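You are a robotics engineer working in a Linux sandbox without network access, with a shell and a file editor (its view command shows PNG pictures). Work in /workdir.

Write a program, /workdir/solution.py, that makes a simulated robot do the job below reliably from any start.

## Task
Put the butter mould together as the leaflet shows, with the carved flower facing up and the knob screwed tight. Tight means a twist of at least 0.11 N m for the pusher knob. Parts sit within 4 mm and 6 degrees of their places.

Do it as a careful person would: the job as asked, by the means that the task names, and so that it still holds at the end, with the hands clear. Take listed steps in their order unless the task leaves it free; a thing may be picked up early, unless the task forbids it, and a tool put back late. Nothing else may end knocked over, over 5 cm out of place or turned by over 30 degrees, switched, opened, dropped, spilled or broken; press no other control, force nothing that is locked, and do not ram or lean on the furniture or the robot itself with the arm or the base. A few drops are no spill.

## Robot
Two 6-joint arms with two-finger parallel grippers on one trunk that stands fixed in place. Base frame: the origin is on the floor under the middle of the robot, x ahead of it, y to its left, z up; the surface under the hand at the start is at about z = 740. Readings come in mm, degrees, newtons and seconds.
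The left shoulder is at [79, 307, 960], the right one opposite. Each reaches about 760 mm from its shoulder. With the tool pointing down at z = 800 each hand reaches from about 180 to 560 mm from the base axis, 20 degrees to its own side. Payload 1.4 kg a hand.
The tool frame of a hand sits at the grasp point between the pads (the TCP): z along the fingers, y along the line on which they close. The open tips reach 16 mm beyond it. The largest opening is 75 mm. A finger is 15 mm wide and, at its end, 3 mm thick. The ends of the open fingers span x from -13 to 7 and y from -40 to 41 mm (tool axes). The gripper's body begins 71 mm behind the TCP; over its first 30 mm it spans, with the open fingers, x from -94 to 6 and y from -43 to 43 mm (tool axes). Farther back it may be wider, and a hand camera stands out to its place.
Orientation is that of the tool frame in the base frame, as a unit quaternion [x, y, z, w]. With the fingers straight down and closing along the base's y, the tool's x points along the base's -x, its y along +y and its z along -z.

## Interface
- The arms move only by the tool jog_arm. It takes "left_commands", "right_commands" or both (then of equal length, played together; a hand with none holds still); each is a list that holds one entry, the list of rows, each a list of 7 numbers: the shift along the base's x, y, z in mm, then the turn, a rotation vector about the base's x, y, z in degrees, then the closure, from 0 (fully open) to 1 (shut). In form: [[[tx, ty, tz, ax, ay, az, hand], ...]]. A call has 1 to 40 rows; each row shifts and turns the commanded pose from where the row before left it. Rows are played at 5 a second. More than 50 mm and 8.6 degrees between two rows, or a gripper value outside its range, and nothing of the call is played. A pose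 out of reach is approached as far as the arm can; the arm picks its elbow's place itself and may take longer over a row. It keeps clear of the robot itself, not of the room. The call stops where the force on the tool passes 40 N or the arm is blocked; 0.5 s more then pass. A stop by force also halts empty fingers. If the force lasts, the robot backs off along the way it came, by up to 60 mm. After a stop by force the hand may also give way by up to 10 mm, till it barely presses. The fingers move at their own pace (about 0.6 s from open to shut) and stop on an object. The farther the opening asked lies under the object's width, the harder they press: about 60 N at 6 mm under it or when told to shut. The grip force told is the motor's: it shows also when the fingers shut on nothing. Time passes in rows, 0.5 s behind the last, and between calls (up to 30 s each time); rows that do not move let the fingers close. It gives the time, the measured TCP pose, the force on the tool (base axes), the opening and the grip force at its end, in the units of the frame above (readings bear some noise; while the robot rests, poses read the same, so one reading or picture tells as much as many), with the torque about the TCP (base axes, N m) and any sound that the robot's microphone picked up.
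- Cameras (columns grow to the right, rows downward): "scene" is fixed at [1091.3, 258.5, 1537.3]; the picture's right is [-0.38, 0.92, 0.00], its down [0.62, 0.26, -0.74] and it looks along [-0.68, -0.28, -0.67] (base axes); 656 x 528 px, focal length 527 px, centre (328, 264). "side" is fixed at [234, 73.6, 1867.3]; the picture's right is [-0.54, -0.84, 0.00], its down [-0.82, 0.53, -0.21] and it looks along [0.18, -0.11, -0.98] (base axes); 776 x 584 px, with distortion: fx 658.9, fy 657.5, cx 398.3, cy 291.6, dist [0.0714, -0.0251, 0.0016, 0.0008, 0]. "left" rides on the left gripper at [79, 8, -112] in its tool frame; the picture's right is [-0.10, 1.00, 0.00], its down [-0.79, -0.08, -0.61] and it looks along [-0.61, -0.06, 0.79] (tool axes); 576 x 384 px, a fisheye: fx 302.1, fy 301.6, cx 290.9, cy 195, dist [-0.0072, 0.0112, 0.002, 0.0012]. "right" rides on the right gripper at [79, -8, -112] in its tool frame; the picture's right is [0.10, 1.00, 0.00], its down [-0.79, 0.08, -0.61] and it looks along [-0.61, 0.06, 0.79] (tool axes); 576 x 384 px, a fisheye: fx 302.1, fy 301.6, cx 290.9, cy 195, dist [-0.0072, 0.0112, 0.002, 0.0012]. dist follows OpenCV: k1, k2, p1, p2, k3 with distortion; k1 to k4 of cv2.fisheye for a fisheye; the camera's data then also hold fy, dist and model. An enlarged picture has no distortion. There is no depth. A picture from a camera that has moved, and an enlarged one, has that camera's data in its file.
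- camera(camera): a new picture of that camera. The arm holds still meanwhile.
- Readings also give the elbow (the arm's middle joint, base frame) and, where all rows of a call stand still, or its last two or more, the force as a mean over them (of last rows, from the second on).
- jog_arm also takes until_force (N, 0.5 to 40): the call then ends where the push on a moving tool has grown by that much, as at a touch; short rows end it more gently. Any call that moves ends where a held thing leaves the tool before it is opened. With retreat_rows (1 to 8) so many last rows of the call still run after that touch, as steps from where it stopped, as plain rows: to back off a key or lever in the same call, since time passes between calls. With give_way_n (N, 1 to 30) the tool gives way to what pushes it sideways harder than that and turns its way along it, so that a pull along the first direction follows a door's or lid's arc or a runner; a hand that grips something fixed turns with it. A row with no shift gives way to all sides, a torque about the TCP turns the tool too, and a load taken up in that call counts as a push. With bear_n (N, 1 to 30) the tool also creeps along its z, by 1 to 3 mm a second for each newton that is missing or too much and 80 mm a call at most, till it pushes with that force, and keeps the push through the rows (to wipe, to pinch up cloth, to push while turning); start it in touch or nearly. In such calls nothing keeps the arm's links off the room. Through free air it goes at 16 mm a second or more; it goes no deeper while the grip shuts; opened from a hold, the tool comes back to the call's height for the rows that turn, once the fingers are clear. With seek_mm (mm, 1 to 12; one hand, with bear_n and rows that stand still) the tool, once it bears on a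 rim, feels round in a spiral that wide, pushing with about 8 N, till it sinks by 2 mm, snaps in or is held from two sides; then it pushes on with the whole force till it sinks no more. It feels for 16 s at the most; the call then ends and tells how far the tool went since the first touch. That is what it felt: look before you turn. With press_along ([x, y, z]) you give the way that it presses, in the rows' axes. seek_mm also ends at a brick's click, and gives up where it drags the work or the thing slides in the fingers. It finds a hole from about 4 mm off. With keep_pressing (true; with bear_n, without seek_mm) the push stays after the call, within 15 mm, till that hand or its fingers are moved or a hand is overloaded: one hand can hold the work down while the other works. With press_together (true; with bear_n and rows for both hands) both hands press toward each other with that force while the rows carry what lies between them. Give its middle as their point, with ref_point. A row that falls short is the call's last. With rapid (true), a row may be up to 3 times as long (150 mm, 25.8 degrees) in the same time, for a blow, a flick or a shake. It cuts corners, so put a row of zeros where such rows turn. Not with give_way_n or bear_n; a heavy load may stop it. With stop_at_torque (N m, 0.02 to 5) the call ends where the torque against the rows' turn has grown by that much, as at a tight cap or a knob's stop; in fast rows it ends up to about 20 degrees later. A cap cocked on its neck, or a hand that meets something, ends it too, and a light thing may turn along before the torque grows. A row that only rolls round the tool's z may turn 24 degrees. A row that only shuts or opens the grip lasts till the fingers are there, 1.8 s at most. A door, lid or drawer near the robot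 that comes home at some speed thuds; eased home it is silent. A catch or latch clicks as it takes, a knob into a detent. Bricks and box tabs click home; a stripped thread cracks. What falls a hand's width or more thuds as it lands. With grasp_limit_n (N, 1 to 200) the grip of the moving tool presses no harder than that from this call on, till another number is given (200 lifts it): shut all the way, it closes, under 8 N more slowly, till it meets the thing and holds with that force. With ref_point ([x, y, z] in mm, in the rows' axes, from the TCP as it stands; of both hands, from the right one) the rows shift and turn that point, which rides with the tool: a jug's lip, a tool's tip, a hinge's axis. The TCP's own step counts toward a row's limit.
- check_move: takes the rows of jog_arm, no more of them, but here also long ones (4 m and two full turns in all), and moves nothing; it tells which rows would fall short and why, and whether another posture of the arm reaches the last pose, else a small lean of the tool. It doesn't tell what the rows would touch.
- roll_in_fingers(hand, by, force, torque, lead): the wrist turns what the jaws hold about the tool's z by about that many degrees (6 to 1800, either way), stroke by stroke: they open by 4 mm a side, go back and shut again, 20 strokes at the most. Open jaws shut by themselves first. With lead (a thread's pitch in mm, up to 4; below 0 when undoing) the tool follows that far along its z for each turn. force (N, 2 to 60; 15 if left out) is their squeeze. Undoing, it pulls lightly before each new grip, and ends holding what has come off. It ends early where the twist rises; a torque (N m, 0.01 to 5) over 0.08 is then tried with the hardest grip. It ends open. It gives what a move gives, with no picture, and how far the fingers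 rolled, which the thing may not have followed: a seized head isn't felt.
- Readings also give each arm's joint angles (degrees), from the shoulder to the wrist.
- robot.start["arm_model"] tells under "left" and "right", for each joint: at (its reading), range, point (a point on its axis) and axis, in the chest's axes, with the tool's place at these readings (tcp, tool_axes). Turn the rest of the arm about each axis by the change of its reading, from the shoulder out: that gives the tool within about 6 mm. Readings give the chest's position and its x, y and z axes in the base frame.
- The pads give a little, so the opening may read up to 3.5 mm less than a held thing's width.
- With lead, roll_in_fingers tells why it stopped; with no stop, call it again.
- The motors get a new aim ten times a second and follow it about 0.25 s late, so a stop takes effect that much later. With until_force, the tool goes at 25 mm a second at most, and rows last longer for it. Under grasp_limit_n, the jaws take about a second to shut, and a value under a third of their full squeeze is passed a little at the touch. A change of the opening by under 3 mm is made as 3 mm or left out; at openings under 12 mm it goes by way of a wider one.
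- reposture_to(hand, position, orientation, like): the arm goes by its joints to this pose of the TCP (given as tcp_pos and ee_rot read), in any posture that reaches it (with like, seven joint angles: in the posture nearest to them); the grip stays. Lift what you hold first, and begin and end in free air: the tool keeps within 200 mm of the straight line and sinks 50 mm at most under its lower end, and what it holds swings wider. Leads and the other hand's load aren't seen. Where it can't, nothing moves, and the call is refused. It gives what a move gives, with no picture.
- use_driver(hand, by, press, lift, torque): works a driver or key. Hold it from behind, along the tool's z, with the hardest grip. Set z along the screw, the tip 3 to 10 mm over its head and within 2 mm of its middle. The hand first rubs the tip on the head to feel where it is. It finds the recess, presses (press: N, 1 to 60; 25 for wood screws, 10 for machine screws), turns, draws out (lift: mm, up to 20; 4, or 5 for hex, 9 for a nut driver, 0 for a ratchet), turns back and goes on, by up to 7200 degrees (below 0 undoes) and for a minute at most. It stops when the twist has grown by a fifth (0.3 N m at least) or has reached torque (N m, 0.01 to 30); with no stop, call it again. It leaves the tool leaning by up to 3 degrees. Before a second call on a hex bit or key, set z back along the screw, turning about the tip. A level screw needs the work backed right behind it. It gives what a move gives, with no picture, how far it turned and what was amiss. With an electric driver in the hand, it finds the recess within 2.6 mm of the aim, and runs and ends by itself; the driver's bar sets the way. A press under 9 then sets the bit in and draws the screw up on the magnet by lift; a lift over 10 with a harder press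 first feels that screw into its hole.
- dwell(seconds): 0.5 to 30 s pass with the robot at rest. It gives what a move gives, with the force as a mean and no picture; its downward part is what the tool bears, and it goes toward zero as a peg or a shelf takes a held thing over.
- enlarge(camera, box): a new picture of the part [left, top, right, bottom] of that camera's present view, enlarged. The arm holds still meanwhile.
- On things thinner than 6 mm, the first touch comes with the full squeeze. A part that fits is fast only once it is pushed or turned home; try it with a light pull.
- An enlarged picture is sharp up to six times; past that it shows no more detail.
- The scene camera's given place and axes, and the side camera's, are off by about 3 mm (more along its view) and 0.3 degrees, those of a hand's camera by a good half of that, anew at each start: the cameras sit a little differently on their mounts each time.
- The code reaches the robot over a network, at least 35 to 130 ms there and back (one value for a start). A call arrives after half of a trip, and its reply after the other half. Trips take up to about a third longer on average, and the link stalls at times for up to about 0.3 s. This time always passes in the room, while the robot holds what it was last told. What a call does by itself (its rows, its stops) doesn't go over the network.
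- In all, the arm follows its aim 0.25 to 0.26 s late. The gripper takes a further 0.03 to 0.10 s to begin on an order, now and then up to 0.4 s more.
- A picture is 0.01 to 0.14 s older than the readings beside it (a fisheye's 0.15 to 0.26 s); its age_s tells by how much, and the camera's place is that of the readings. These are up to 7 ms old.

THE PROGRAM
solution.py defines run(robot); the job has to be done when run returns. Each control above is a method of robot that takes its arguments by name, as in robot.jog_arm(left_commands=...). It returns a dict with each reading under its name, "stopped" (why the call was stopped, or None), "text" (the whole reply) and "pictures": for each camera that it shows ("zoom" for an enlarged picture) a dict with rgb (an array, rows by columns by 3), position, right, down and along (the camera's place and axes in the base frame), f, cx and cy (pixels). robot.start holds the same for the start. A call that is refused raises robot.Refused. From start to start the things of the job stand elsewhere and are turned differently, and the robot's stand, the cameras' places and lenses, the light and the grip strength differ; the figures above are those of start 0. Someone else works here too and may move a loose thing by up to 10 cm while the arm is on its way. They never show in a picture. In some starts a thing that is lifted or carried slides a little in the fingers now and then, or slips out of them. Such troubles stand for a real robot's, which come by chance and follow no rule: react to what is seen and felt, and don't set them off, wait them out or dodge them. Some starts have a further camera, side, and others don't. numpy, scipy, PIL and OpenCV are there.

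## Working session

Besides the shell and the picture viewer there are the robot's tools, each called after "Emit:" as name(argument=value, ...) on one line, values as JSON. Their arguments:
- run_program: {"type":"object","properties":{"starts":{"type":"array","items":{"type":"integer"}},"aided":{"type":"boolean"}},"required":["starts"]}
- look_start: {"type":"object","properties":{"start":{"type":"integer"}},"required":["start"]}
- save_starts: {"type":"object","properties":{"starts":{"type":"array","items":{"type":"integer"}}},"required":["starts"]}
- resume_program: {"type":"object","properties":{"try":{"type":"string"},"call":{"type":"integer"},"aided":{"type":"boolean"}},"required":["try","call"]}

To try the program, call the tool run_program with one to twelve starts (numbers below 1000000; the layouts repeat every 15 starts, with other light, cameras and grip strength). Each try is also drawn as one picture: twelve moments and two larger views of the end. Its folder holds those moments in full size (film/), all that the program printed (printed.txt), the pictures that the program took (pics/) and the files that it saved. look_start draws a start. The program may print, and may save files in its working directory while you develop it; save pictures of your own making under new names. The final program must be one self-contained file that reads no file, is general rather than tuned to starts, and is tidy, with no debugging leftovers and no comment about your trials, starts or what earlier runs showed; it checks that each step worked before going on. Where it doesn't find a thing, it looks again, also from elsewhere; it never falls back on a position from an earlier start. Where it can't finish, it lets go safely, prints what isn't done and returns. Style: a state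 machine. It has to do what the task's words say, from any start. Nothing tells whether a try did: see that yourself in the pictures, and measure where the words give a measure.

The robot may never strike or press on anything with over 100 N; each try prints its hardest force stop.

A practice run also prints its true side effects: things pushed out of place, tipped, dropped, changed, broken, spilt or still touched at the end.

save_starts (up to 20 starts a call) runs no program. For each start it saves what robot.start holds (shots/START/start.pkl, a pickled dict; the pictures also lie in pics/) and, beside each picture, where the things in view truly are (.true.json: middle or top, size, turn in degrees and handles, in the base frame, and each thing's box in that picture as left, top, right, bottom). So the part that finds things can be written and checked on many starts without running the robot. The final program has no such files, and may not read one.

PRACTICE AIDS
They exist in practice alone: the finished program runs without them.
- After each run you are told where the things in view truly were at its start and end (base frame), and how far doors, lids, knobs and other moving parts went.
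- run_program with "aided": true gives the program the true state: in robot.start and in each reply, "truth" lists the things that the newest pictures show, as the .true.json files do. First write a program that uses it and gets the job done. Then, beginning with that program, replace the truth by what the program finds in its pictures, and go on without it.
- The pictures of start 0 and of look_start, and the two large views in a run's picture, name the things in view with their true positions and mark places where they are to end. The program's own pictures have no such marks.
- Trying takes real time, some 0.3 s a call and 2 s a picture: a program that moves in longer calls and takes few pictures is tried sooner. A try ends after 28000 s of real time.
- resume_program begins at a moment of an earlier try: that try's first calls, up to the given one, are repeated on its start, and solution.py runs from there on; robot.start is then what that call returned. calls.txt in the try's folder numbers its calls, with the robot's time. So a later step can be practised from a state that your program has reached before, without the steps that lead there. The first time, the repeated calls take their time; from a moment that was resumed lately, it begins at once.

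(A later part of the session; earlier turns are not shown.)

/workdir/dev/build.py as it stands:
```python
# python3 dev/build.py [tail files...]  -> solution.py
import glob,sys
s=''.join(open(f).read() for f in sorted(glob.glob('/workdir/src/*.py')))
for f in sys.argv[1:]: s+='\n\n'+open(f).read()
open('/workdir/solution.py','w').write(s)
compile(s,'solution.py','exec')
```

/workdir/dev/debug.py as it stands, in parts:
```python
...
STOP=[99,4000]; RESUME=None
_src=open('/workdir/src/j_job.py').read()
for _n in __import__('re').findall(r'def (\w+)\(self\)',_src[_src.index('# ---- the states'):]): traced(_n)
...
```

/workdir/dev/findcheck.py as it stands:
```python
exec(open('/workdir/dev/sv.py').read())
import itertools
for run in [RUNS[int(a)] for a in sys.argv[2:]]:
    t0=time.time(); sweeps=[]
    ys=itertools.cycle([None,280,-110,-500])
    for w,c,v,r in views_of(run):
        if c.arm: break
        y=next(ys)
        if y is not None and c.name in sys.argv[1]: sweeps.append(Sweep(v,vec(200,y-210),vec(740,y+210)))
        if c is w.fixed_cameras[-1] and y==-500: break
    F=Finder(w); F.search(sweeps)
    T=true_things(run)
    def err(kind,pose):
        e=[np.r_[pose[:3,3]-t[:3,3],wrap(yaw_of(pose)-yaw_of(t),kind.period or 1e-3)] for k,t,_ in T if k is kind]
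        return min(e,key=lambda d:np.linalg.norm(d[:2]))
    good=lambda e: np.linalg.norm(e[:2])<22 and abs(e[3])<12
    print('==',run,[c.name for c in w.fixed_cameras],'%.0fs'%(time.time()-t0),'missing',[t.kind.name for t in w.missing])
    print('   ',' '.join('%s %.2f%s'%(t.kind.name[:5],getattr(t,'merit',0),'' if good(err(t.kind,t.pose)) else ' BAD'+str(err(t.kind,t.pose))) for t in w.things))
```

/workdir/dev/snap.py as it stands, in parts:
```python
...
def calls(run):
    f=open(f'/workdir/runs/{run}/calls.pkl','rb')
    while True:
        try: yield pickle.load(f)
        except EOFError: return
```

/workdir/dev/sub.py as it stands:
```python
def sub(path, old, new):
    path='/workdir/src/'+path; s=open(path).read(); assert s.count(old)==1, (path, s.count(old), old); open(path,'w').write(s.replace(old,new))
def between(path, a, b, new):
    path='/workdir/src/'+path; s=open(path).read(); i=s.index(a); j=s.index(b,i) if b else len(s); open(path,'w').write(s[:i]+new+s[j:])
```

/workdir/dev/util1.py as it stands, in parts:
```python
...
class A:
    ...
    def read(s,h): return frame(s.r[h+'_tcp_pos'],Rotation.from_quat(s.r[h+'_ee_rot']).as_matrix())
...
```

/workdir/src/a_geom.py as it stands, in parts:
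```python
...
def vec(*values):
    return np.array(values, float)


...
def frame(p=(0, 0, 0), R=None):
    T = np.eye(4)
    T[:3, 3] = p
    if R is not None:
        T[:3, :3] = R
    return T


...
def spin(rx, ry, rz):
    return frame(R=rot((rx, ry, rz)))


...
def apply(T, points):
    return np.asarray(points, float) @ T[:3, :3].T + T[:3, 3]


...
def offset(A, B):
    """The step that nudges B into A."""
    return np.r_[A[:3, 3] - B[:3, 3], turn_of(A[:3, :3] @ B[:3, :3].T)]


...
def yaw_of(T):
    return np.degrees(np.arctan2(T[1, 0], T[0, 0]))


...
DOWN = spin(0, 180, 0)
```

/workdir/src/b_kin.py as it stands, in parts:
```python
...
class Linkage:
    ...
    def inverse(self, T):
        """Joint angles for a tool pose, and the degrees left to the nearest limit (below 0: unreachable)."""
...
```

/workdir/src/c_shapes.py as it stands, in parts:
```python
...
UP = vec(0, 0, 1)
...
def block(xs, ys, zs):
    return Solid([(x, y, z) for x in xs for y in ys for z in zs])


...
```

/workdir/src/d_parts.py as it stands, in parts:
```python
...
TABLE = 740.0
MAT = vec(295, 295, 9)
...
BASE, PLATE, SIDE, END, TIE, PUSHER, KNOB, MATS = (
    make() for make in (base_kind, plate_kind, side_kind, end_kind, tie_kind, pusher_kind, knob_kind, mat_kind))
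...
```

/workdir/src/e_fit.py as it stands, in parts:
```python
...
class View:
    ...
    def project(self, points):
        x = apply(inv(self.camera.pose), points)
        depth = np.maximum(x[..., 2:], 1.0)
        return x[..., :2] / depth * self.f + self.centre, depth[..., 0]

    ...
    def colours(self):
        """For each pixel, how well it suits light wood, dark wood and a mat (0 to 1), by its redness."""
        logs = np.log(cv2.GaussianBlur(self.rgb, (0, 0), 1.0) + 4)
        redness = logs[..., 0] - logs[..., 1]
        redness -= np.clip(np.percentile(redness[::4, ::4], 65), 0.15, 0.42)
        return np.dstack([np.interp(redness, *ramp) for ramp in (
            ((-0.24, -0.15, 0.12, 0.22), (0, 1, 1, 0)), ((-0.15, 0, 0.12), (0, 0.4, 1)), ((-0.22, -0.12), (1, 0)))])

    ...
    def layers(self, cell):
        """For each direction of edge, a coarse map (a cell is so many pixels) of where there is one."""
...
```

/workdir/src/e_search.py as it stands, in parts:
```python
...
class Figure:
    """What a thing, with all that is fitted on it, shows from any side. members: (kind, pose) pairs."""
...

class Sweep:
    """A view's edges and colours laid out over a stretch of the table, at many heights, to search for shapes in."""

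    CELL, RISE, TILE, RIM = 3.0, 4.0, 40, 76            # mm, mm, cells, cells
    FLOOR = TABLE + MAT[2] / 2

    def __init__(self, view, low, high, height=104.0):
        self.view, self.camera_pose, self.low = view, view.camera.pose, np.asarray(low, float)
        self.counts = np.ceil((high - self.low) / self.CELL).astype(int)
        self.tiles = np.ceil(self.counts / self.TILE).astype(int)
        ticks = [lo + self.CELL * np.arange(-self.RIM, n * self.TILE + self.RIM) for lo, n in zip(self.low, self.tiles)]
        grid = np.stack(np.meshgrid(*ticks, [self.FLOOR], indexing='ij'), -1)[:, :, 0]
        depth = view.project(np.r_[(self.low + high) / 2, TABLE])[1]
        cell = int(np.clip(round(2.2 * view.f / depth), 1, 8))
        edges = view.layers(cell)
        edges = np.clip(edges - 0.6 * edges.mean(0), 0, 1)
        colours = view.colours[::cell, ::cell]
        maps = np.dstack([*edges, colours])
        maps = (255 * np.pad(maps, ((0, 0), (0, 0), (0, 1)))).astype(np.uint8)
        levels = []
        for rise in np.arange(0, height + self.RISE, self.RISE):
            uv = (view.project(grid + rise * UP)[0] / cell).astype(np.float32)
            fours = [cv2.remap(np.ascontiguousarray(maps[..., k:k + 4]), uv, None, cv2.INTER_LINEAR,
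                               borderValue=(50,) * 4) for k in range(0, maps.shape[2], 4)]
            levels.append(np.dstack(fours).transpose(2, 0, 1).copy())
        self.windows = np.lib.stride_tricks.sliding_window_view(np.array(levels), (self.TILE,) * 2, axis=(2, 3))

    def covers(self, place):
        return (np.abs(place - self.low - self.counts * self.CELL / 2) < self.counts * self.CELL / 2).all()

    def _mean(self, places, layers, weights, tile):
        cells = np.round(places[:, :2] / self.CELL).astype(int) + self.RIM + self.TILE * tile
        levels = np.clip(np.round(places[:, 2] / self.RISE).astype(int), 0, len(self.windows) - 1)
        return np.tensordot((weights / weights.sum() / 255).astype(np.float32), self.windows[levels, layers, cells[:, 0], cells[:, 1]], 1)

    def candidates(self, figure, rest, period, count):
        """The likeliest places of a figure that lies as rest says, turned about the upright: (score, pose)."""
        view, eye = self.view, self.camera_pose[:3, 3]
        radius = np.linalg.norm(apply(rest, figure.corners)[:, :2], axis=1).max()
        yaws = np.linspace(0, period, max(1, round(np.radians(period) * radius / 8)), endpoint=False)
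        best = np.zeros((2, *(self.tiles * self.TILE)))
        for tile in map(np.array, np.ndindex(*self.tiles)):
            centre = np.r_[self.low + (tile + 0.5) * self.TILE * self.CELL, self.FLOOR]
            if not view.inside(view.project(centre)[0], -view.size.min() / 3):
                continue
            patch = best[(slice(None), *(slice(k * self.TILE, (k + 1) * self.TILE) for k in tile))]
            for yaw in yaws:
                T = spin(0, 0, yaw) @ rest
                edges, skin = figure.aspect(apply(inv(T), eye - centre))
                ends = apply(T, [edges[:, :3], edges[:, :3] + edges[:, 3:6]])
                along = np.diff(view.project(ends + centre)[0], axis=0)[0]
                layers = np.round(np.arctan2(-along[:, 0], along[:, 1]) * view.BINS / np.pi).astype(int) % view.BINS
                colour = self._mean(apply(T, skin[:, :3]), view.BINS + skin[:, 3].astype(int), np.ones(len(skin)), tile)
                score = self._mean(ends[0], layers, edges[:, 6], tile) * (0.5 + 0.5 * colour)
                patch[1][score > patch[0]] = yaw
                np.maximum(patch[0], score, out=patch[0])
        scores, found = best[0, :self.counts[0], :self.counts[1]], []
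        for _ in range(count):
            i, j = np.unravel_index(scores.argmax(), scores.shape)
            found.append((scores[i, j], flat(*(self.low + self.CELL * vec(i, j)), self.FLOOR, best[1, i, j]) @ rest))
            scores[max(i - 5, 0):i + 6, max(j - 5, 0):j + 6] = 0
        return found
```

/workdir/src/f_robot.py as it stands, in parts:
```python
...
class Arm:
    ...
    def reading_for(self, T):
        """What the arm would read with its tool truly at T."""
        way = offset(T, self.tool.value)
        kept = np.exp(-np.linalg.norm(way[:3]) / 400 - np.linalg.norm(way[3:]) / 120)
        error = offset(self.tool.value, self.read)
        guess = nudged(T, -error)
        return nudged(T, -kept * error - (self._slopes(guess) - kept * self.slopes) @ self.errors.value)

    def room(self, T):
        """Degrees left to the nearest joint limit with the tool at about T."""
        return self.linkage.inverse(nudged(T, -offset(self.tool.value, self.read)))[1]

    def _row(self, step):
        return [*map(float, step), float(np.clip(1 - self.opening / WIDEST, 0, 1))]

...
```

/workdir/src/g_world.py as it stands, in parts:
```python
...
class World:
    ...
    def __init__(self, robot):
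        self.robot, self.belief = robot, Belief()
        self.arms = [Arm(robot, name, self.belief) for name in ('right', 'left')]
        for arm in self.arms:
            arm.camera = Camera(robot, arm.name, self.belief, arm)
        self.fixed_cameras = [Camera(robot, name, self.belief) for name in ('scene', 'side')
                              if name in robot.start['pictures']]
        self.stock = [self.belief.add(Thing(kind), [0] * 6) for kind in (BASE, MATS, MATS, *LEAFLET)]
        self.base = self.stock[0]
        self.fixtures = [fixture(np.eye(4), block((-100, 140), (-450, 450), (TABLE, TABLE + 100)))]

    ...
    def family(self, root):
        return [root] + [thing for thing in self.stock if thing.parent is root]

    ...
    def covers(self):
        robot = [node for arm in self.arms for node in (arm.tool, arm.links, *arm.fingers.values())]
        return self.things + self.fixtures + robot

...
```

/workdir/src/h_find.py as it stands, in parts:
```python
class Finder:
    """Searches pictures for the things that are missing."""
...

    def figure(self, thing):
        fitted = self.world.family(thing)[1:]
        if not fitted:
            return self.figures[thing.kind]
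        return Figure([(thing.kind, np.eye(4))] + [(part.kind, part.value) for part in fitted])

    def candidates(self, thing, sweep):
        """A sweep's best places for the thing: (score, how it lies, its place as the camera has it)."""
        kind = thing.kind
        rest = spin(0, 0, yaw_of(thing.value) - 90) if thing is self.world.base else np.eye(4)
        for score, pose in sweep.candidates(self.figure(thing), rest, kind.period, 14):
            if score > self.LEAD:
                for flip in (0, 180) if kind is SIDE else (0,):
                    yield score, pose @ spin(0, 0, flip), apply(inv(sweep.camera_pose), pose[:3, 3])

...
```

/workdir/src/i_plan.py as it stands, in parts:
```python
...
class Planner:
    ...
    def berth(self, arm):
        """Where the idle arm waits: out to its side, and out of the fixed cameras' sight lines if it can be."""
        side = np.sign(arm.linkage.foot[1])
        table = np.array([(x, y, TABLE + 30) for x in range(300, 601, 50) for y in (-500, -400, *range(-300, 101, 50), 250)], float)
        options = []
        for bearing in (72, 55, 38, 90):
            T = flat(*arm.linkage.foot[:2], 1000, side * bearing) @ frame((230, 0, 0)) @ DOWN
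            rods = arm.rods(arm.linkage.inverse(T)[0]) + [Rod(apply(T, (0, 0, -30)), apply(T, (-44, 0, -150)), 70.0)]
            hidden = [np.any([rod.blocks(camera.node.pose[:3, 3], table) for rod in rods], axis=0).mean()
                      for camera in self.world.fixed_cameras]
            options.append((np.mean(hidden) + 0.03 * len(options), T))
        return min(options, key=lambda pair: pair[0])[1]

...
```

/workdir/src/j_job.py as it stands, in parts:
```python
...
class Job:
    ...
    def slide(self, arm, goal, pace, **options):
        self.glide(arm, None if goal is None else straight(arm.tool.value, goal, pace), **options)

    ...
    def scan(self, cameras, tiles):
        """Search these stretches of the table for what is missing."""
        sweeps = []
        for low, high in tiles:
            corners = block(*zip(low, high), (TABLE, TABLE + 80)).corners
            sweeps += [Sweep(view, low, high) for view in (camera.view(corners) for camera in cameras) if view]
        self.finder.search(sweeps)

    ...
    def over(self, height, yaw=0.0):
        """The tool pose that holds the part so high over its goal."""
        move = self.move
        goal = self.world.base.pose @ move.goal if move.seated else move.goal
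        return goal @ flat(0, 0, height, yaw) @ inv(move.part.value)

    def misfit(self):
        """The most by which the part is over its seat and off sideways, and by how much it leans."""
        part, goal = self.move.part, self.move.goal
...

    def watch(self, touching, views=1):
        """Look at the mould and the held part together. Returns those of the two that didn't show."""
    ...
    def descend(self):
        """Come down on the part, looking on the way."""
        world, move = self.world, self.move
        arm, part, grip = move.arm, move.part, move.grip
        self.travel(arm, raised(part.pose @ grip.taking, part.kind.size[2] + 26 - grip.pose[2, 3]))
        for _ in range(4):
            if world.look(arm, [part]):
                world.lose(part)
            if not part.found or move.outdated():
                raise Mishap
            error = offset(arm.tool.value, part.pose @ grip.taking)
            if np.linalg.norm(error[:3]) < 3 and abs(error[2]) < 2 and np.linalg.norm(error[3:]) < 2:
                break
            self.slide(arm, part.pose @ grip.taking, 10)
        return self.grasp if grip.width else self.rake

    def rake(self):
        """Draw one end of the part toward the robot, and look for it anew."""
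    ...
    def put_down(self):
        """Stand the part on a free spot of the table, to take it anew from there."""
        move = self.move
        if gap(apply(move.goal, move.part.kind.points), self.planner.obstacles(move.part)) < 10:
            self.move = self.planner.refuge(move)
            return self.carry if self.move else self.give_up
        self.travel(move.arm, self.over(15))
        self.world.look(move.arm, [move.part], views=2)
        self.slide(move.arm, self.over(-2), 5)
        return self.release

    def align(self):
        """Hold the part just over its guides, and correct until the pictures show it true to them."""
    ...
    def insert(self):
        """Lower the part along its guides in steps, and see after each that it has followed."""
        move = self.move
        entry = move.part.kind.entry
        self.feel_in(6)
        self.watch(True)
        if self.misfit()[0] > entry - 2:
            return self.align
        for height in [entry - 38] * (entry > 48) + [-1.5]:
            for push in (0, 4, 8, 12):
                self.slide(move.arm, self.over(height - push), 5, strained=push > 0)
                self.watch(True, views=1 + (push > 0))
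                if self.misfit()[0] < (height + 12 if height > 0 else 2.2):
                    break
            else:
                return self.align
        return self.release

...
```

```bash
cd /workdir; cat > /tmp/e.py <<'EOF'
exec(open('/workdir/dev/sub.py').read())
between('e_search.py','class Sweep:','    def covers(self, place)','''class Sweep:
    """A search of one view for shapes on a stretch of the table. quarry: for each kind, its figure and how it lies."""

    CELL, RISE, TILE, RIM = 3.0, 4.0, 40, 76            # mm, mm, cells, cells
    FLOOR = TABLE + MAT[2] / 2
    HEIGHTS = np.arange(0, 105, RISE)

    def __init__(self, view, low, high, quarry):
        self.view, self.camera_pose, self.low = view, view.camera.pose, np.asarray(low, float)
        self.counts = np.ceil((high - self.low) / self.CELL).astype(int)
        self.tiles = np.ceil(self.counts / self.TILE).astype(int)
        windows = np.lib.stride_tricks.sliding_window_view(self._volume(), (self.TILE,) * 2, axis=(2, 3))
        self.leads = {kind: self._leads(windows, *looks, kind.period) for kind, looks in quarry.items()}

    def _volume(self):
        """The view's edges and colours, laid out over the table at many heights."""
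        view = self.view
        ticks = [lo + self.CELL * np.arange(-self.RIM, n * self.TILE + self.RIM) for lo, n in zip(self.low, self.tiles)]
        grid = np.stack(np.meshgrid(*ticks, [self.FLOOR], indexing='ij'), -1)[:, :, 0]
        cell = int(np.clip(round(2.2 * view.f / view.project(grid.mean((0, 1)))[1]), 1, 8))
        edges = view.layers(cell)
        maps = [*np.clip(edges - 0.6 * edges.mean(0), 0, 1), *cv2.split(view.colours[::cell, ::cell])]
        maps = [(255 * layer).astype(np.uint8) for layer in maps]
        volume = np.empty((len(self.HEIGHTS), len(maps), *grid.shape[:2]), np.uint8)
        for level, height in zip(volume, self.HEIGHTS):
            uv = (view.project(grid + height * UP)[0] / cell).astype(np.float32)
            level[:] = [cv2.remap(layer, uv, None, cv2.INTER_LINEAR, borderValue=50) for layer in maps]
        return volume

''')
between('e_search.py','    def _mean(self, places','        view, eye = self.view','''    def _mean(self, windows, places, layers, weights, tile):
        cells = np.round(places[:, :2] / self.CELL).astype(int) + self.RIM + self.TILE * tile
        levels = np.clip(np.round(places[:, 2] / self.RISE).astype(int), 0, len(windows) - 1)
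        return np.tensordot((weights / weights.sum() / 255).astype(np.float32), windows[levels, layers, *cells.T], 1)

    def _leads(self, windows, figure, rest, period, count=14):
        """The likeliest places of a figure that lies as rest says, turned about the upright: (score, pose)."""
''')
sub('e_search.py','windows[levels, layers, *cells.T]','windows[(levels, layers, *cells.T)]')
sub('e_search.py','colour = self._mean(apply(T, skin[:, :3]), view.BINS + skin[:, 3].astype(int), np.ones(len(skin)), tile)','''tints = view.BINS + skin[:, 3].astype(int)
                colour = self._mean(windows, apply(T, skin[:, :3]), tints, np.ones(len(skin)), tile)''')
sub('e_search.py','self._mean(ends[0], layers','self._mean(windows, ends[0], layers')
between('h_find.py','    def figure(self, thing):','            if score > self.LEAD','''    def looks(self, thing):
        """The figure to search for, and how it lies."""
        fitted = [(part.kind, part.value) for part in self.world.family(thing)[1:]]
        return Figure([(thing.kind, np.eye(4)), *fitted]) if fitted else self.figures[thing.kind], np.eye(4)

    def sweep(self, view, low, high):
        return Sweep(view, low, high, {thing.kind: self.looks(thing) for thing in self.world.missing})

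    def candidates(self, thing, sweep):
        """A sweep's best places for the thing: (score, how it lies, its place as the camera has it)."""
        kind = thing.kind
        for score, pose in sweep.leads[kind]:
''')
sub('j_job.py','[Sweep(view, low, high) for view','[self.finder.sweep(view, low, high) for view')
between('f_robot.py','    def room(self, T):','    def _row(','''    def room(self, T):
        """Degrees left to the nearest joint limit with the tool at T; roughly, where that is far from zero."""
        rough = self.linkage.inverse(T)[1]
        return self.linkage.inverse(self.reading_for(T))[1] if -12 < rough < 22 else rough

''')
sub('i_plan.py','frame((230, 0, 0)) @ DOWN','frame((250, 0, 0)) @ DOWN')
sub('g_world.py','block((-100, 140), (-450, 450), (TABLE, TABLE + 100))','block((-100, 158), (-450, 450), (TABLE, TABLE + 135))')
sub('j_job.py','''            self.slide(arm, part.pose @ grip.taking, 10)
        return self.grasp''','''            self.slide(arm, part.pose @ grip.taking, 10)
        if np.linalg.norm(offset(arm.tool.value, part.pose @ grip.taking)[:3]) > 7:
            raise Mishap
        return self.grasp''')
between('j_job.py','            for push in (0, 4, 8, 12):','        return self.release\n\n    def thread','''            for push in (0, 4, 8):
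                self.slide(move.arm, self.over(height - push), 5, strained=push > 0)
                self.watch(True, views=1 + (push > 0))
                if self.misfit()[0] < (height + 12 if height > 0 else 2.2 + push / 2):
                    break
            else:
                return self.align
''')
EOF
python3 /tmp/e.py; grep -n "rest = spin\|def looks" -A3 bak/src_016/h_find.py | head; cat dev/sv.py; python3 -c "
import pickle
f=open('/workdir/runs/018_start4/calls.pkl','rb')
for i in range(12):
    n,k,r=pickle.load(f)
    if n=='enlarge': print(k,r['pictures']['zoom']['rgb'].shape)
"
```

```text
21:        rest = spin(0, 0, yaw_of(thing.value) - 90) if thing is self.world.base else np.eye(4)
22-        for score, pose in sweep.candidates(self.figure(thing), rest, kind.period, 14):
23-            if score > self.LEAD:
24-                for flip in (0, 180) if kind is SIDE else (0,):
exec(open('/workdir/dev/mock.py').read()); exec(open('/workdir/dev/calls.py').read())
RUNS=['009_start%d'%s for s in(15,16,17,18,19,20,22,23,25,29)]
class Replay:
    class Refused(Exception): pass
    def __init__(s,run): s.C=load_calls(run); s.start=s.C[0][2]; s.n=0
def views_of(run):
    """yields (world, camera, view) for each picture of a recorded run, with the arms' state following the replies"""
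    R=Replay(run); w=World(R); cams={c.name:c for c in w.fixed_cameras+[a.camera for a in w.arms]}
    for name,kw,r in R.C[1:]:
        R.n+=1
        if name=='jog_arm':
            [a for a in w.arms if a.name+'_commands' in kw][0]._follow(r)
        elif name=='enlarge':
            yield w,cams[kw['camera']],View(r['pictures']['zoom'],cams[kw['camera']].node),r
def true_things(run):
    return [(NAMES[t['name']],true_pose(t) if NAMES[t['name']] is not MATS else flat(*t['centre'][:2],740,t['yaw']),t['tilt']) for t in truth(int(run.split('start')[1])) if t['name'] in NAMES]
{'camera': 'scene', 'box': [140, 41, 412, 260]} (528, 656, 3)
{'camera': 'side', 'box': [0, 0, 485, 365]} (584, 776, 3)
{'camera': 'scene', 'box': [160, 127, 497, 398]} (528, 656, 3)
{'camera': 'side', 'box': [156, 77, 656, 453]} (584, 776, 3)
{'camera': 'scene', 'box': [191, 172, 633, 528]} (528, 656, 3)
{'camera': 'side', 'box': [246, 154, 776, 552]} (584, 776, 3)
{'camera': 'right', 'box': [202, 55, 397, 71]} (576, 576, 3)
```

```bash
cd /workdir; cat > /tmp/e.py <<'EOF'
exec(open('/workdir/dev/sub.py').read())
between('h_find.py','    def looks(self, thing):','    def sweep(self','''    def looks(self, thing):
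        """The figure to search for, and how it lies. The mould is sought within a quarter turn of how it stood."""
        if thing is not self.world.base:
            return self.figures[thing.kind], np.eye(4)
        fitted = [(part.kind, part.value) for part in self.world.family(thing)[1:]]
        return Figure([(BASE, np.eye(4)), *fitted]), spin(0, 0, yaw_of(thing.value) - 90)

''')
s=open('/workdir/dev/findcheck.py').read()
s=s.replace("sweeps.append(Sweep(v,vec(200,y-210),vec(740,y+210)))","sweeps.append(Finder(w).sweep(v,vec(180,y-215),vec(750,y+215)))")
s+="import resource; print('peak MB',resource.getrusage(resource.RUSAGE_SELF).ru_maxrss//1024)\n"
open('/workdir/dev/findcheck.py','w').write(s)
EOF
python3 /tmp/e.py; python3 dev/build.py dev/debug.py; (python3 dev/findcheck.py scene 0 1 2 3 4 > /tmp/p1.txt 2>&1 & python3 dev/findcheck.py scene,side 5 6 7 8 9 > /tmp/p2.txt 2>&1; wait); cat /tmp/p1.txt /tmp/p2.txt
```

```text
== 009_start15 ['scene', 'side'] 12s missing []
    base  0.00 mat 0.00 mat 0.00 flowe 0.00 side  0.00 side  0.00 end b 0.00 end b 0.00 tie b 0.00 tie b 0.00 pushe 0.00 knob 0.00
== 009_start16 ['scene', 'side'] 11s missing []
    base  0.00 mat 0.00 mat 0.00 flowe 0.00 side  0.00 side  0.00 end b 0.00 end b 0.00 tie b 0.00 tie b 0.00 pushe 0.00 knob 0.00
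== 009_start17 ['scene', 'side'] 13s missing []
    base  0.00 mat 0.00 mat 0.00 flowe 0.00 side  0.00 side  0.00 end b 0.00 end b 0.00 tie b 0.00 tie b 0.00 pushe 0.00 knob 0.00
== 009_start18 ['scene', 'side'] 11s missing []
    base  0.00 mat 0.00 mat 0.00 flowe 0.00 side  0.00 side  0.00 end b 0.00 end b 0.00 tie b 0.00 tie b 0.00 pushe 0.00 knob 0.00
== 009_start19 ['scene', 'side'] 11s missing []
    base  0.00 mat 0.00 mat 0.00 flowe 0.00 side  0.00 side  0.00 end b 0.00 end b 0.00 tie b 0.00 tie b 0.00 pushe 0.00 knob 0.00
peak MB 339
== 009_start20 ['scene', 'side'] 25s missing []
    base  0.00 mat 0.00 mat 0.00 flowe 0.00 side  0.00 side  0.00 end b 0.00 end b 0.00 tie b 0.00 tie b 0.00 pushe 0.00 knob 0.00
== 009_start22 ['scene', 'side'] 26s missing []
    base  0.00 mat 0.00 mat 0.00 flowe 0.00 side  0.00 side  0.00 end b 0.00 end b 0.00 tie b 0.00 tie b 0.00 pushe 0.00 knob 0.00
== 009_start23 ['scene', 'side'] 25s missing []
    base  0.00 mat 0.00 mat 0.00 flowe 0.00 side  0.00 side  0.00 end b 0.00 end b 0.00 tie b 0.00 tie b 0.00 pushe 0.00 knob 0.00
== 009_start25 ['scene', 'side'] 22s missing []
    base  0.00 mat 0.00 mat 0.00 BAD[   0.81 -628.54    0.      0.8 ] flowe 0.00 side  0.00 side  0.00 end b 0.00 end b 0.00 tie b 0.00 tie b 0.00 pushe 0.00 knob 0.00
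== 009_start29 ['scene', 'side'] 23s missing []
    base  0.00 mat 0.00 BAD[  16.46 -596.97    0.     -4.  ] mat 0.00 flowe 0.00 side  0.00 side  0.00 end b 0.00 end b 0.00 tie b 0.00 tie b 0.00 pushe 0.00 knob 0.00
peak MB 442
```

```bash
cd /workdir; grep -H -B4 -A3 -E 'left the|leaves|slipp|thud' runs/01[0-8]*/log.txt | cut -c6-330 | head -40
```

```text
010_start5/log.txt-     @137 left  side b 0.86 d [-0.4 -0.  -0.6  0.5  0.2 -0. ] err[-3.4  2.2 -0.2] y1 t0/0
010_start5/log.txt-     @138 scene side b 0.81 d [-0.   0.   0.1 -0.1  0.   0. ] err[-3.3  3.1 -0.9] y1 t0/0
010_start5/log.txt-     @139 side  side b 0.87 d [ 0.  0. -0. -0. -0.  0.] err[-3.8  2.8 -0.6] y0 t0/0
010_start5/log.txt-== carry fitted=2 real=478 
010_start5/log.txt:   #140 jog_arm l 18 rows [-289.8 -273.6   91.9   -0.7    2.4    1.7]  t 179.8 p [478.6, 115.4, 863.6] F [0.6, -1.7, -0.7] w 0.0 38.4 stopped in row 7 (left hand): the held thing left the tool; the commanded pose is now the measured one stopped in row 7 (left hand): the held thing left the tool; the comma
010_start5/log.txt-MISHAP [('carry', 1791), ('travel', 1638), ('moved', 1632)]
010_start5/log.txt-== recover fitted=2 real=484 
010_start5/log.txt-   #141 jog_arm l 4 rows [0. 0. 0. 0. 0. 0.]  t 181.4 p [478.8, 115.5, 863.7] F [-0.3, -0.4, -0.4] w 34.0 0.2  

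012_start11/log.txt-== lift fitted=0 n=15 real=82 
012_start11/log.txt-   #16 jog_arm l 5 rows [ 0.8 -0.4 27.  -0.1 -0.1 -0. ]  t 48.7 p [405.4, 110.4, 790.8] F [1.2, -0.2, -3.8] w 52.4 55.9  
012_start11/log.txt-     @17 left  flower 0.94 d [-0.4 -0.  -0.7 -0.1  0.1  0.1] err[-0.9  1.9  0.6] y-0 t0/0
012_start11/log.txt-== carry fitted=0 n=17 real=87 
012_start11/log.txt:   #18 jog_arm l 16 rows [-101.8 -240.6   91.1    4.1   -1.2   60.3]  t 51.2 p [399.8, 76.1, 878.6] F [-0.3, 0.0, -1.1] w 0.0 37.0 stopped in row 5 (left hand): the held thing left the tool; the commanded pose is now the measured one stopped in row 5 (left hand): the held thing left the tool; the command
012_start11/log.txt-MISHAP [('carry', 1815), ('travel', 1667), ('glide', 1664)]
012_start11/log.txt-== recover fitted=0 n=18 real=91 
012_start11/log.txt-   #19 jog_arm l 4 rows [0. 0. 0. 0. 0. 0.]  t 53.1 p [400.0, 76.3, 878.6] F [0.4, -0.7, 0.5] w 71.0 0.1  
```

```bash
cd /workdir; ls; ls dev; wc -l src/*.py; ls runs 2>/dev/null | tail -20
```

```text
bak
dev
pics
runs
shots
solution.py
src
start0
tmp
basefit.py
brief.py
build.py
calls.py
debug.py
exp1.py
exp2.py
exp3.py
exp4.py
exp5.py
exp6.py
exp7.py
findcheck.py
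findview.py
hyst.py
layouts.py
load.py
mock.py
mont.py
pairs.py
parfit.py
plancheck.py
replay.py
shapes0.py
show.py
snap.py
sub.py
sv.py
thresh.py
track.py
util0.py
util1.py
    90 src/a_geom.py
    58 src/b_kin.py
   180 src/c_shapes.py
   160 src/d_parts.py
   332 src/e_fit.py
    96 src/e_search.py
   168 src/f_robot.py
   204 src/g_world.py
   107 src/h_find.py
   297 src/i_plan.py
   456 src/j_job.py
  2148 total
011_start9
012_start10
012_start11
013_start10
014_start10
015_start10
016_start0
016_start3
017_start1
017_start14
017_start18
017_start8
018_start12
018_start2
018_start29
018_start4
018_start5
018_start6
018_start7
018_start9
```

```bash
cd /workdir; cat src/j_job.py
```

```text
# ---------------------------------------------------------------- the job

class Mishap(Exception):
    """A move didn't go as planned."""


class Job:
    """The state machine. Each state is a method that returns the next one."""

    TILES = [(vec(180, y - 215), vec(750, y + 215)) for y in (280, -110, -500)]
    OUTLOOKS = [vec(400, -130), vec(500, -420), vec(520, 200), vec(600, -130), vec(300, 100)]
    PATIENCE = 12                           # visits to one state for one part
    TWIST = 0.25                            # N m to which the knob is screwed
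    TURNS = 14                              # about twice as many as the stud's thread has

    def __init__(self, robot):
        self.world = World(robot)
        self.finder, self.planner = Finder(self.world), Planner(self.world)
        self.berths = {arm: self.planner.berth(arm) for arm in self.world.arms}
        self.move = None
        self.active = self.world.arms[0]    # the arm that moved last
        self.visits = Counter()
        self.turned, self.tight = 0.0, False

    def run(self, state):
        while state:
            visit = state.__name__, len(self.fitted)
            self.visits[visit] += 1
            if self.visits[visit] > self.PATIENCE and state != self.screw:
                state = self.give_up
            try:
                state = state()
            except (Mishap, self.world.robot.Refused):
                state = None if state == self.give_up else self.recover

    # ---- what the states share

    @property
    def fitted(self):
        return self.world.family(self.world.base)[1:]

    def free_seats(self, kind):
        taken = [part.value[:3, 3] for part in self.fitted if part.kind is kind]
        return [seat for seat in kind.seats if all(np.linalg.norm(seat[:2, 3] - p[:2]) > 20 for p in taken)]

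    def dropped(self, arm):
        return arm.load and arm.width < self.move.grip.width - 6

    def glide(self, arm, poses, **options):
        self.active = arm
        if poses is None or arm.glide(poses, **options) or self.dropped(arm):
            raise Mishap

    def travel(self, arm, goal):
        self.glide(arm, None if goal is None else self.planner.route(arm, goal))

    def slide(self, arm, goal, pace, **options):
        self.glide(arm, None if goal is None else straight(arm.tool.value, goal, pace), **options)

    def park(self, *arms):
        for arm in arms:
            if np.linalg.norm(offset(arm.tool.value, self.berths[arm])[:3]) > 40:
                self.travel(arm, self.berths[arm])

    def scan(self, cameras, tiles):
        """Search these stretches of the table for what is missing."""
        sweeps = []
        for low, high in tiles:
            corners = block(*zip(low, high), (TABLE, TABLE + 80)).corners
            sweeps += [self.finder.sweep(view, low, high) for view in (camera.view(corners) for camera in cameras) if view]
        self.finder.search(sweeps)

    def scan_by_hand(self, place):
        """Search round a place from straight above, with the hand that reaches it best."""
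        point = np.r_[place, TABLE]
        (cost, pose), arm = min(((self.planner.outlook(arm, point), arm) for arm in self.world.arms),
                                key=lambda option: option[0][0])
        if cost < np.inf:
            self.park(*(other for other in self.world.arms if other is not arm))
            self.travel(arm, pose)
            self.scan([arm.camera], [(place - 190, place + 190)])

    def over(self, height, yaw=0.0):
        """The tool pose that holds the part so high over its goal."""
        move = self.move
        goal = self.world.base.pose @ move.goal if move.seated else move.goal
        return goal @ flat(0, 0, height, yaw) @ inv(move.part.value)

    def misfit(self):
        """The most by which the part is over its seat and off sideways, and by how much it leans."""
        part, goal = self.move.part, self.move.goal
        pose = inv(goal) @ inv(self.world.base.pose) @ part.pose
        ends = np.array([(x, 0, 0) for x in (-0.43, 0.43)]) * part.kind.size * bool(part.kind.period)
        errors = apply(pose, ends) - ends
        return errors[:, 2].max(), np.linalg.norm(errors[:, :2], axis=1).max(), tilt_of(pose)

    def watch(self, touching, views=1):
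        """Look at the mould and the held part together. Returns those of the two that didn't show."""
        world, move = self.world, self.move
        part = move.part
        world.belief.loosen(part, vec(0.2, 0.05, 0.2, 0.1, 0.1, 0.1) * (1 + touching))
        world.belief.loosen(part, world.swivel(part, 0.3 + 1.2 * touching))
        world.belief.loosen(world.base, vec(0.2, 0.2, 0.02, 0.02, 0.02, 0.1) * (1 + 5 * touching))
        points = np.vstack([part.box(8), apply(world.base.pose @ move.goal, part.kind.corners * (1.3, 1.3, 1))])
        unseen = world.look(move.arm, [world.base, part], points, views)
        if part.kind is KNOB:
            move.goal = frame((*world.of_kind(PUSHER)[0].value[:2, 3], move.goal[2, 3]), move.goal[:3, :3])
        return unseen

    def feel_in(self, depth):
        """Lower the part into the mouth of its guides, circling a little; wider, the more often it has missed."""
        entry = self.move.part.kind.entry
        radius = min(0.5 * self.visits['align', len(self.fitted)], 2.0)
        shares = np.linspace(0, 1, 25)[1:]
        circle = radius * np.minimum(1, 6 * np.minimum(shares, 1 - shares))[:, None] * np.tile(compass(8), (3, 1))
        self.glide(self.move.arm, [frame(aside) @ self.over(entry + 3 - (3 + depth) * share)
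                                   for aside, share in zip(circle, shares)])

    def stroke(self, step):
        """The tool's poses for turning the knob about its axis, from where the hand is as far as it can go."""
        arm, hold = self.move.arm, self.move.grip.pose
        return self.planner.arc(arm, self.upright(self.move.part), hold, step)

    def upright(self, knob):
        """The knob's pose, plumb and turned the way that the hand stands to it."""
        return flat(*knob.pose[:3, 3], yaw_of(self.move.arm.tool.value @ inv(self.move.grip.pose)))

    def twist(self, poses, press, torque):
        """Turn the knob, pressing the mould on the table. Returns whether the twist grew by so much."""
        arm = self.move.arm
        stopped = arm.glide(poses, bear_n=press, press_along=[0, 0, -1], stop_at_torque=torque)
        if stopped and 'torque' not in stopped:
            raise Mishap
        return bool(stopped)

    def watch_knob(self, views=1):
        """Look at the knob on its stud. Returns how high it is over its seat."""
        world, knob = self.world, self.move.part
        world.belief.loosen(world.of_kind(PUSHER)[0], (0.7, 0.7, 0, 0, 0, 0.5))
        world.belief.loosen(knob, (0.7, 0.7, 0.7, 0, 0, 0))
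        world.belief.loosen(world.base, (0.5, 0.5, 0, 0, 0, 0.3))
        if world.look(self.move.arm, [world.base], knob.box(45), views):
            raise Mishap
        return knob.value[2, 3] - KNOB.seats[0][2, 3]

    # ---- the states

    def survey(self):
        """Find everything, and note what the hands have to keep away from."""
        world = self.world
        self.park(*world.arms)
        self.scan(world.fixed_cameras, self.TILES)
        for place in self.OUTLOOKS[:3]:
            if world.missing:
                self.scan_by_hand(place)
        if len(world.of_kind(MATS)) == 2:
            row, reach = world.mat_row()
            world.fixtures.append(fixture(row @ frame((MAT[0] / 2 + 10, 0, 0)) @ spin(0, 20, 0), block((0, 200), (-reach, reach), (0, 300))))
        world.fixtures += [fixture(board.pose, *(block((-28, 28), (7 * side, 13 * side), (0, 12)) for side in (-1, 1)))
                           for board in world.of_kind(END)]
        return self.choose

    def search(self):
        """Find again what has gone missing: first near its old place, then all over the table."""
        world = self.world
        holder = next((arm for arm in world.arms if arm.load), None)
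        kind = LEAFLET[min(len(self.fitted), len(LEAFLET) - 1)]

        def wanted():
            return [thing for thing in world.missing if thing.kind is BASE or thing.kind is kind and not holder]

        places = [thing.pose[:2, 3] for thing in wanted() if thing.pose[2, 3] > 0]
        self.scan([self.active.camera] + world.fixed_cameras, [(place - 130, place + 130) for place in places])
        if wanted():
            self.park(*world.arms)
            self.scan(world.fixed_cameras, self.TILES)
        for place in places + self.OUTLOOKS:
            if wanted():
                self.scan_by_hand(place)
        if world.base.found and holder:
            return self.carry
        found = world.base.found and (len(self.fitted) == len(LEAFLET) or any(t.parent is None for t in world.of_kind(kind)))
        return self.choose if found else self.give_up

    def choose(self):
        """Plan the next move for the part that the leaflet wants next."""
        world = self.world
        if not world.base.found:
            return self.search
        if len(self.fitted) == len(LEAFLET):
            return self.finish if self.tight else self.reach_knob
        kind = LEAFLET[len(self.fitted)]
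        loose = [part for part in world.of_kind(kind) if part.parent is None]
        if len(loose) < len(self.free_seats(kind)) and not self.visits['search', len(self.fitted)] or not loose:
            return self.search
        _, self.move = min((self.planner.plan(part, self.free_seats(kind)) for part in loose), key=lambda plan: plan[0])
        if not self.move and kind in (PLATE, TIE):
            _, self.move = min(map(self.planner.raking, loose), key=lambda plan: plan[0])
        return self.approach if self.move else self.give_up

    def approach(self):
        """Go high over the part and make sure of it."""
        world, move = self.world, self.move
        arm, part = move.arm, move.part
        self.park(*(other for other in world.arms if other is not arm))
        arm.opening = move.grip.wide
        self.travel(arm, self.planner.aloft(arm, part.pose @ move.grip.taking, TABLE + 140))
        if world.look(arm, [part]):
            world.lose(part)
            return self.search
        return self.choose if move.outdated() else self.descend

    def descend(self):
        """Come down on the part, looking on the way."""
        world, move = self.world, self.move
        arm, part, grip = move.arm, move.part, move.grip
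        self.travel(arm, raised(part.pose @ grip.taking, part.kind.size[2] + 26 - grip.pose[2, 3]))
        for _ in range(4):
            if world.look(arm, [part]):
                world.lose(part)
            if not part.found or move.outdated():
                raise Mishap
            error = offset(arm.tool.value, part.pose @ grip.taking)
            if np.linalg.norm(error[:3]) < 3 and abs(error[2]) < 2 and np.linalg.norm(error[3:]) < 2:
                break
            self.slide(arm, part.pose @ grip.taking, 10)
        if np.linalg.norm(offset(arm.tool.value, part.pose @ grip.taking)[:3]) > 7:
            raise Mishap
        return self.grasp if grip.width else self.rake

    def rake(self):
        """Draw one end of the part toward the robot, and look for it anew."""
        arm, part = self.move.arm, self.move.part
        self.world.lay(part, self.move.goal)
        self.world.lose(part)
        self.slide(arm, self.planner.drawn(arm, arm.tool.value, self.planner.PULL), 5)
        self.slide(arm, raised(self.planner.drawn(arm, arm.tool.value, -5), 30), 10)
        self.travel(arm, self.planner.aloft(arm, arm.tool.value, TABLE + 140))
        return self.search

    def grasp(self):
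        """Shut the fingers, and feel that the part is between them."""
        world, move = self.world, self.move
        arm, part, grip = move.arm, move.part, move.grip
        error = offset(inv(arm.tool.pose) @ part.pose, inv(grip.taking)) * (1, 0, 1, 0, 1, 0)
        arm.set_fingers(0)
        if abs(arm.width - grip.width) > 4.5:
            raise Mishap
        world.attach(part, arm.tool, world.GRIPPED, arm.tool.pose @ nudged(inv(grip.pose), error))
        arm.load = part
        return self.lift

    def lift(self):
        """Raise the part clear of whatever it is in or on, and see how it sits in the fingers."""
        arm, part = self.move.arm, self.move.part
        points, others = apply(part.pose, part.kind.points), self.planner.obstacles(part)
        rise = next((rise for rise in range(25, 100, 10) if gap(points + rise * UP, others, 5) > 3), 25)
        self.slide(arm, raised(arm.tool.value, rise), 10)
        self.world.look(arm, [part])
        return self.carry

    def carry(self):
        """Bring the part high over its goal, and make sure that the mould is still where it was."""
        world, move = self.world, self.move
        arm = move.arm
        if move.seated and self.planner.seat_cost(arm, move.part.kind, move.goal, inv(move.part.value)) == np.inf:
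            self.move = self.planner.refuge(move)
            return self.carry if self.move else self.give_up
        above = self.over(0)
        bottom = apply(above @ move.part.value, move.part.kind.corners)[:, 2].min()
        self.travel(arm, self.planner.aloft(arm, above, above[2, 3] + TABLE + POST_TOP + 26 - bottom))
        if world.base in world.look(arm, [world.base, move.part], views=1 + move.seated):
            world.lose(world.base)
            return self.search
        return self.align if move.seated else self.put_down

    def put_down(self):
        """Stand the part on a free spot of the table, to take it anew from there."""
        move = self.move
        if gap(apply(move.goal, move.part.kind.points), self.planner.obstacles(move.part)) < 10:
            self.move = self.planner.refuge(move)
            return self.carry if self.move else self.give_up
        self.travel(move.arm, self.over(15))
        self.world.look(move.arm, [move.part], views=2)
        self.slide(move.arm, self.over(-2), 5)
        return self.release

    def align(self):
        """Hold the part just over its guides, and correct until the pictures show it true to them."""
        move = self.move
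        kind = move.part.kind
        height = kind.entry + 4
        if self.misfit()[0] > height + 8:
            self.travel(move.arm, self.over(height))
        else:
            self.glide(move.arm, straight(move.arm.tool.value, self.over(height + 6), 8) +
                       [self.over(height + rise) for rise in (6, 3, 0)], strained=True)
        for attempt in range(6):
            if self.world.base in self.watch(False, views=1 + (attempt % 3 == 0)):
                return self.carry
            now, aside, lean = self.misfit()
            if max(aside / kind.slack, lean, abs(now - height) / 3.5) < 1 + 0.1 * attempt:
                break
            self.glide(move.arm, [self.over(height + rise) for rise in (6, 6, 3, 0)])
        return self.thread if kind is KNOB else self.insert

    def insert(self):
        """Lower the part along its guides in steps, and see after each that it has followed."""
        move = self.move
        entry = move.part.kind.entry
        self.feel_in(6)
        self.watch(True)
        if self.misfit()[0] > entry - 2:
            return self.align
        for height in [entry - 38] * (entry > 48) + [-1.5]:
            for push in (0, 4, 8):
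                self.slide(move.arm, self.over(height - push), 5, strained=push > 0)
                self.watch(True, views=1 + (push > 0))
                if self.misfit()[0] < (height + 12 if height > 0 else 2.2 + push / 2):
                    break
            else:
                return self.align
        return self.release

    def thread(self):
        """Set the knob on the stud, and turn it till the thread has it."""
        move = self.move
        self.feel_in(3)
        self.twist(self.planner.arc(move.arm, self.upright(move.part), inv(move.part.value), -7.5)[:24], 4, 0.15)
        self.watch(True, views=2)
        height, aside, lean = self.misfit()
        if height < KNOB.entry + 1 and aside < 3.5 and lean < 5:
            return self.release
        self.glide(move.arm, self.planner.arc(move.arm, self.upright(move.part), inv(move.part.value), 7.5))
        return self.lift

    def release(self):
        """Let go and rise."""
        world, move = self.world, self.move
        arm, part = move.arm, move.part
        arm.set_fingers(move.grip.loose)
        if not move.seated:
            world.lay(part, flat(*part.pose[:3, 3], yaw_of(part.pose)))
        elif arm.load:
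            world.install(part, raised(move.goal, self.misfit()[0] if part.kind is KNOB else 0))
            world.belief.loosen(world.base, (1, 1, 0, 0, 0, 0.5))
        arm.load = None
        self.slide(arm, raised(arm.tool.value, 45), 10)
        return self.inspect if move.seated else self.choose

    def inspect(self):
        """See that the part has stayed in its seat. One that stands too high is to be fitted anew."""
        world, part = self.world, self.move.part
        for views in (1, 3):
            unseen = world.look(self.move.arm, [world.base, part], part.box(30), views)
            down = part.kind is KNOB or self.misfit()[0] < 3
            if down and not unseen:
                break
        if world.base in unseen:
            world.lose(world.base)
        elif not down:
            world.attach(part, None, world.LEANING)
        return self.choose

    def reach_knob(self):
        """Bring the open fingers round the knob, in the grip that allows the longest strokes."""
        world = self.world
        knob = world.of_kind(KNOB)[0]
        cost, move = min(self.planner.endings(knob, KNOB.seats), key=lambda ending: ending[0])
        if cost == np.inf:
            return self.give_up
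        self.move, arm = move, move.arm
        self.park(*(other for other in world.arms if other is not arm))
        arm.opening = move.grip.loose
        hold = spin(0, 0, yaw_of(world.base.pose @ move.goal) - 20) @ move.grip.pose
        self.travel(arm, self.planner.aloft(arm, frame(knob.pose[:3, 3]) @ hold, knob.pose[2, 3] + 75))
        if world.look(arm, [world.base], views=2):
            world.lose(world.base)
            return self.search
        self.travel(arm, frame(knob.pose[:3, 3]) @ hold)
        return self.screw

    def screw(self):
        """One stroke: open, turn back, take the knob again and turn it on; slowly, once it is nearly home."""
        arm, knob, grip = self.move.arm, self.move.part, self.move.grip
        arm.set_fingers(grip.loose)
        self.glide(arm, self.stroke(8))
        height = self.watch_knob()
        if np.linalg.norm(offset(arm.tool.value, self.upright(knob) @ grip.pose)[:3] * (1, 1, 0.4)) > 1.5:
            self.glide(arm, [self.upright(knob) @ grip.pose] * 2)
        arm.set_fingers(0, squeeze=20)
        if arm.width < grip.width / 3:
            self.world.lose(knob)
        if abs(arm.width - grip.width) > 4.5:
            raise Mishap
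        step = 6 if height > 1.8 else 3
        poses = self.stroke(-step)
        if self.twist(poses, 5, 0.1):
            return self.tighten
        self.turned += max(step * len(poses), 30) / 360
        return self.screw if self.turned < self.TURNS else self.give_up

    def tighten(self):
        """Give the knob the full twist, and see that it is down on the pusher."""
        self.move.arm.set_fingers(0, squeeze=40)
        poses = self.stroke(-1.3)[:38]
        self.tight = len(poses) > 10 and self.twist(poses, 10, self.TWIST) and self.watch_knob(views=2) < 3
        return self.release if self.tight else self.screw

    def recover(self):
        """After a mishap: rise from whatever the hand is at, and start the step afresh."""
        world, arm = self.world, self.active
        if self.move:
            self.planner.failures[self.move.arm, self.move.grip] += 1
        if self.dropped(arm):
            world.lose(arm.load)
            arm.load = None
        if arm.load:
            return self.lift if arm.tool.value[2, 3] < TABLE + 150 else self.carry
        if self.move and arm.opening < self.move.grip.loose:
            arm.set_fingers(self.move.grip.loose)
        if arm.tool.value[2, 3] < TABLE + 150:
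            with suppress(Mishap):
                self.slide(arm, self.planner.aloft(arm, arm.tool.value, arm.tool.value[2, 3] + 40), 10)
        return self.choose if self.move else self.survey

    def finish(self):
        """Take the hands away, and have a last look."""
        world = self.world
        self.park(*world.arms)
        print('The mould is not where it was put together.' if world.look(None, [world.base]) else 'Done.')

    def give_up(self):
        """Tell what is left to do, stand what is in the hand on the table, and take the hands away."""
        steps = ['fit the ' + kind.name for kind in LEAFLET[len(self.fitted):]]
        print('Not done:', ', '.join(steps + ['screw the knob tight'] * (not self.tight) or ['take the hands away']))
        arm = self.active
        if arm.load:
            with suppress(Mishap):
                self.lift()
                self.move = self.planner.refuge(self.move) or self.move
                self.travel(arm, None if self.move.seated else self.over(15))
            drop = apply(arm.load.pose, arm.load.kind.corners)[:, 2].min() - TABLE
            arm.glide(straight(arm.tool.value, raised(arm.tool.value, -drop - 1), 5), until_force=15)
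            self.world.lose(arm.load)
            arm.load = None
        arm.set_fingers(max(arm.opening, arm.width + 8))
        self.slide(arm, self.planner.aloft(arm, arm.tool.value, TABLE + 180), 10)
        self.park(*self.world.arms)


def run(robot):
    job = Job(robot)
    job.run(job.survey)
```

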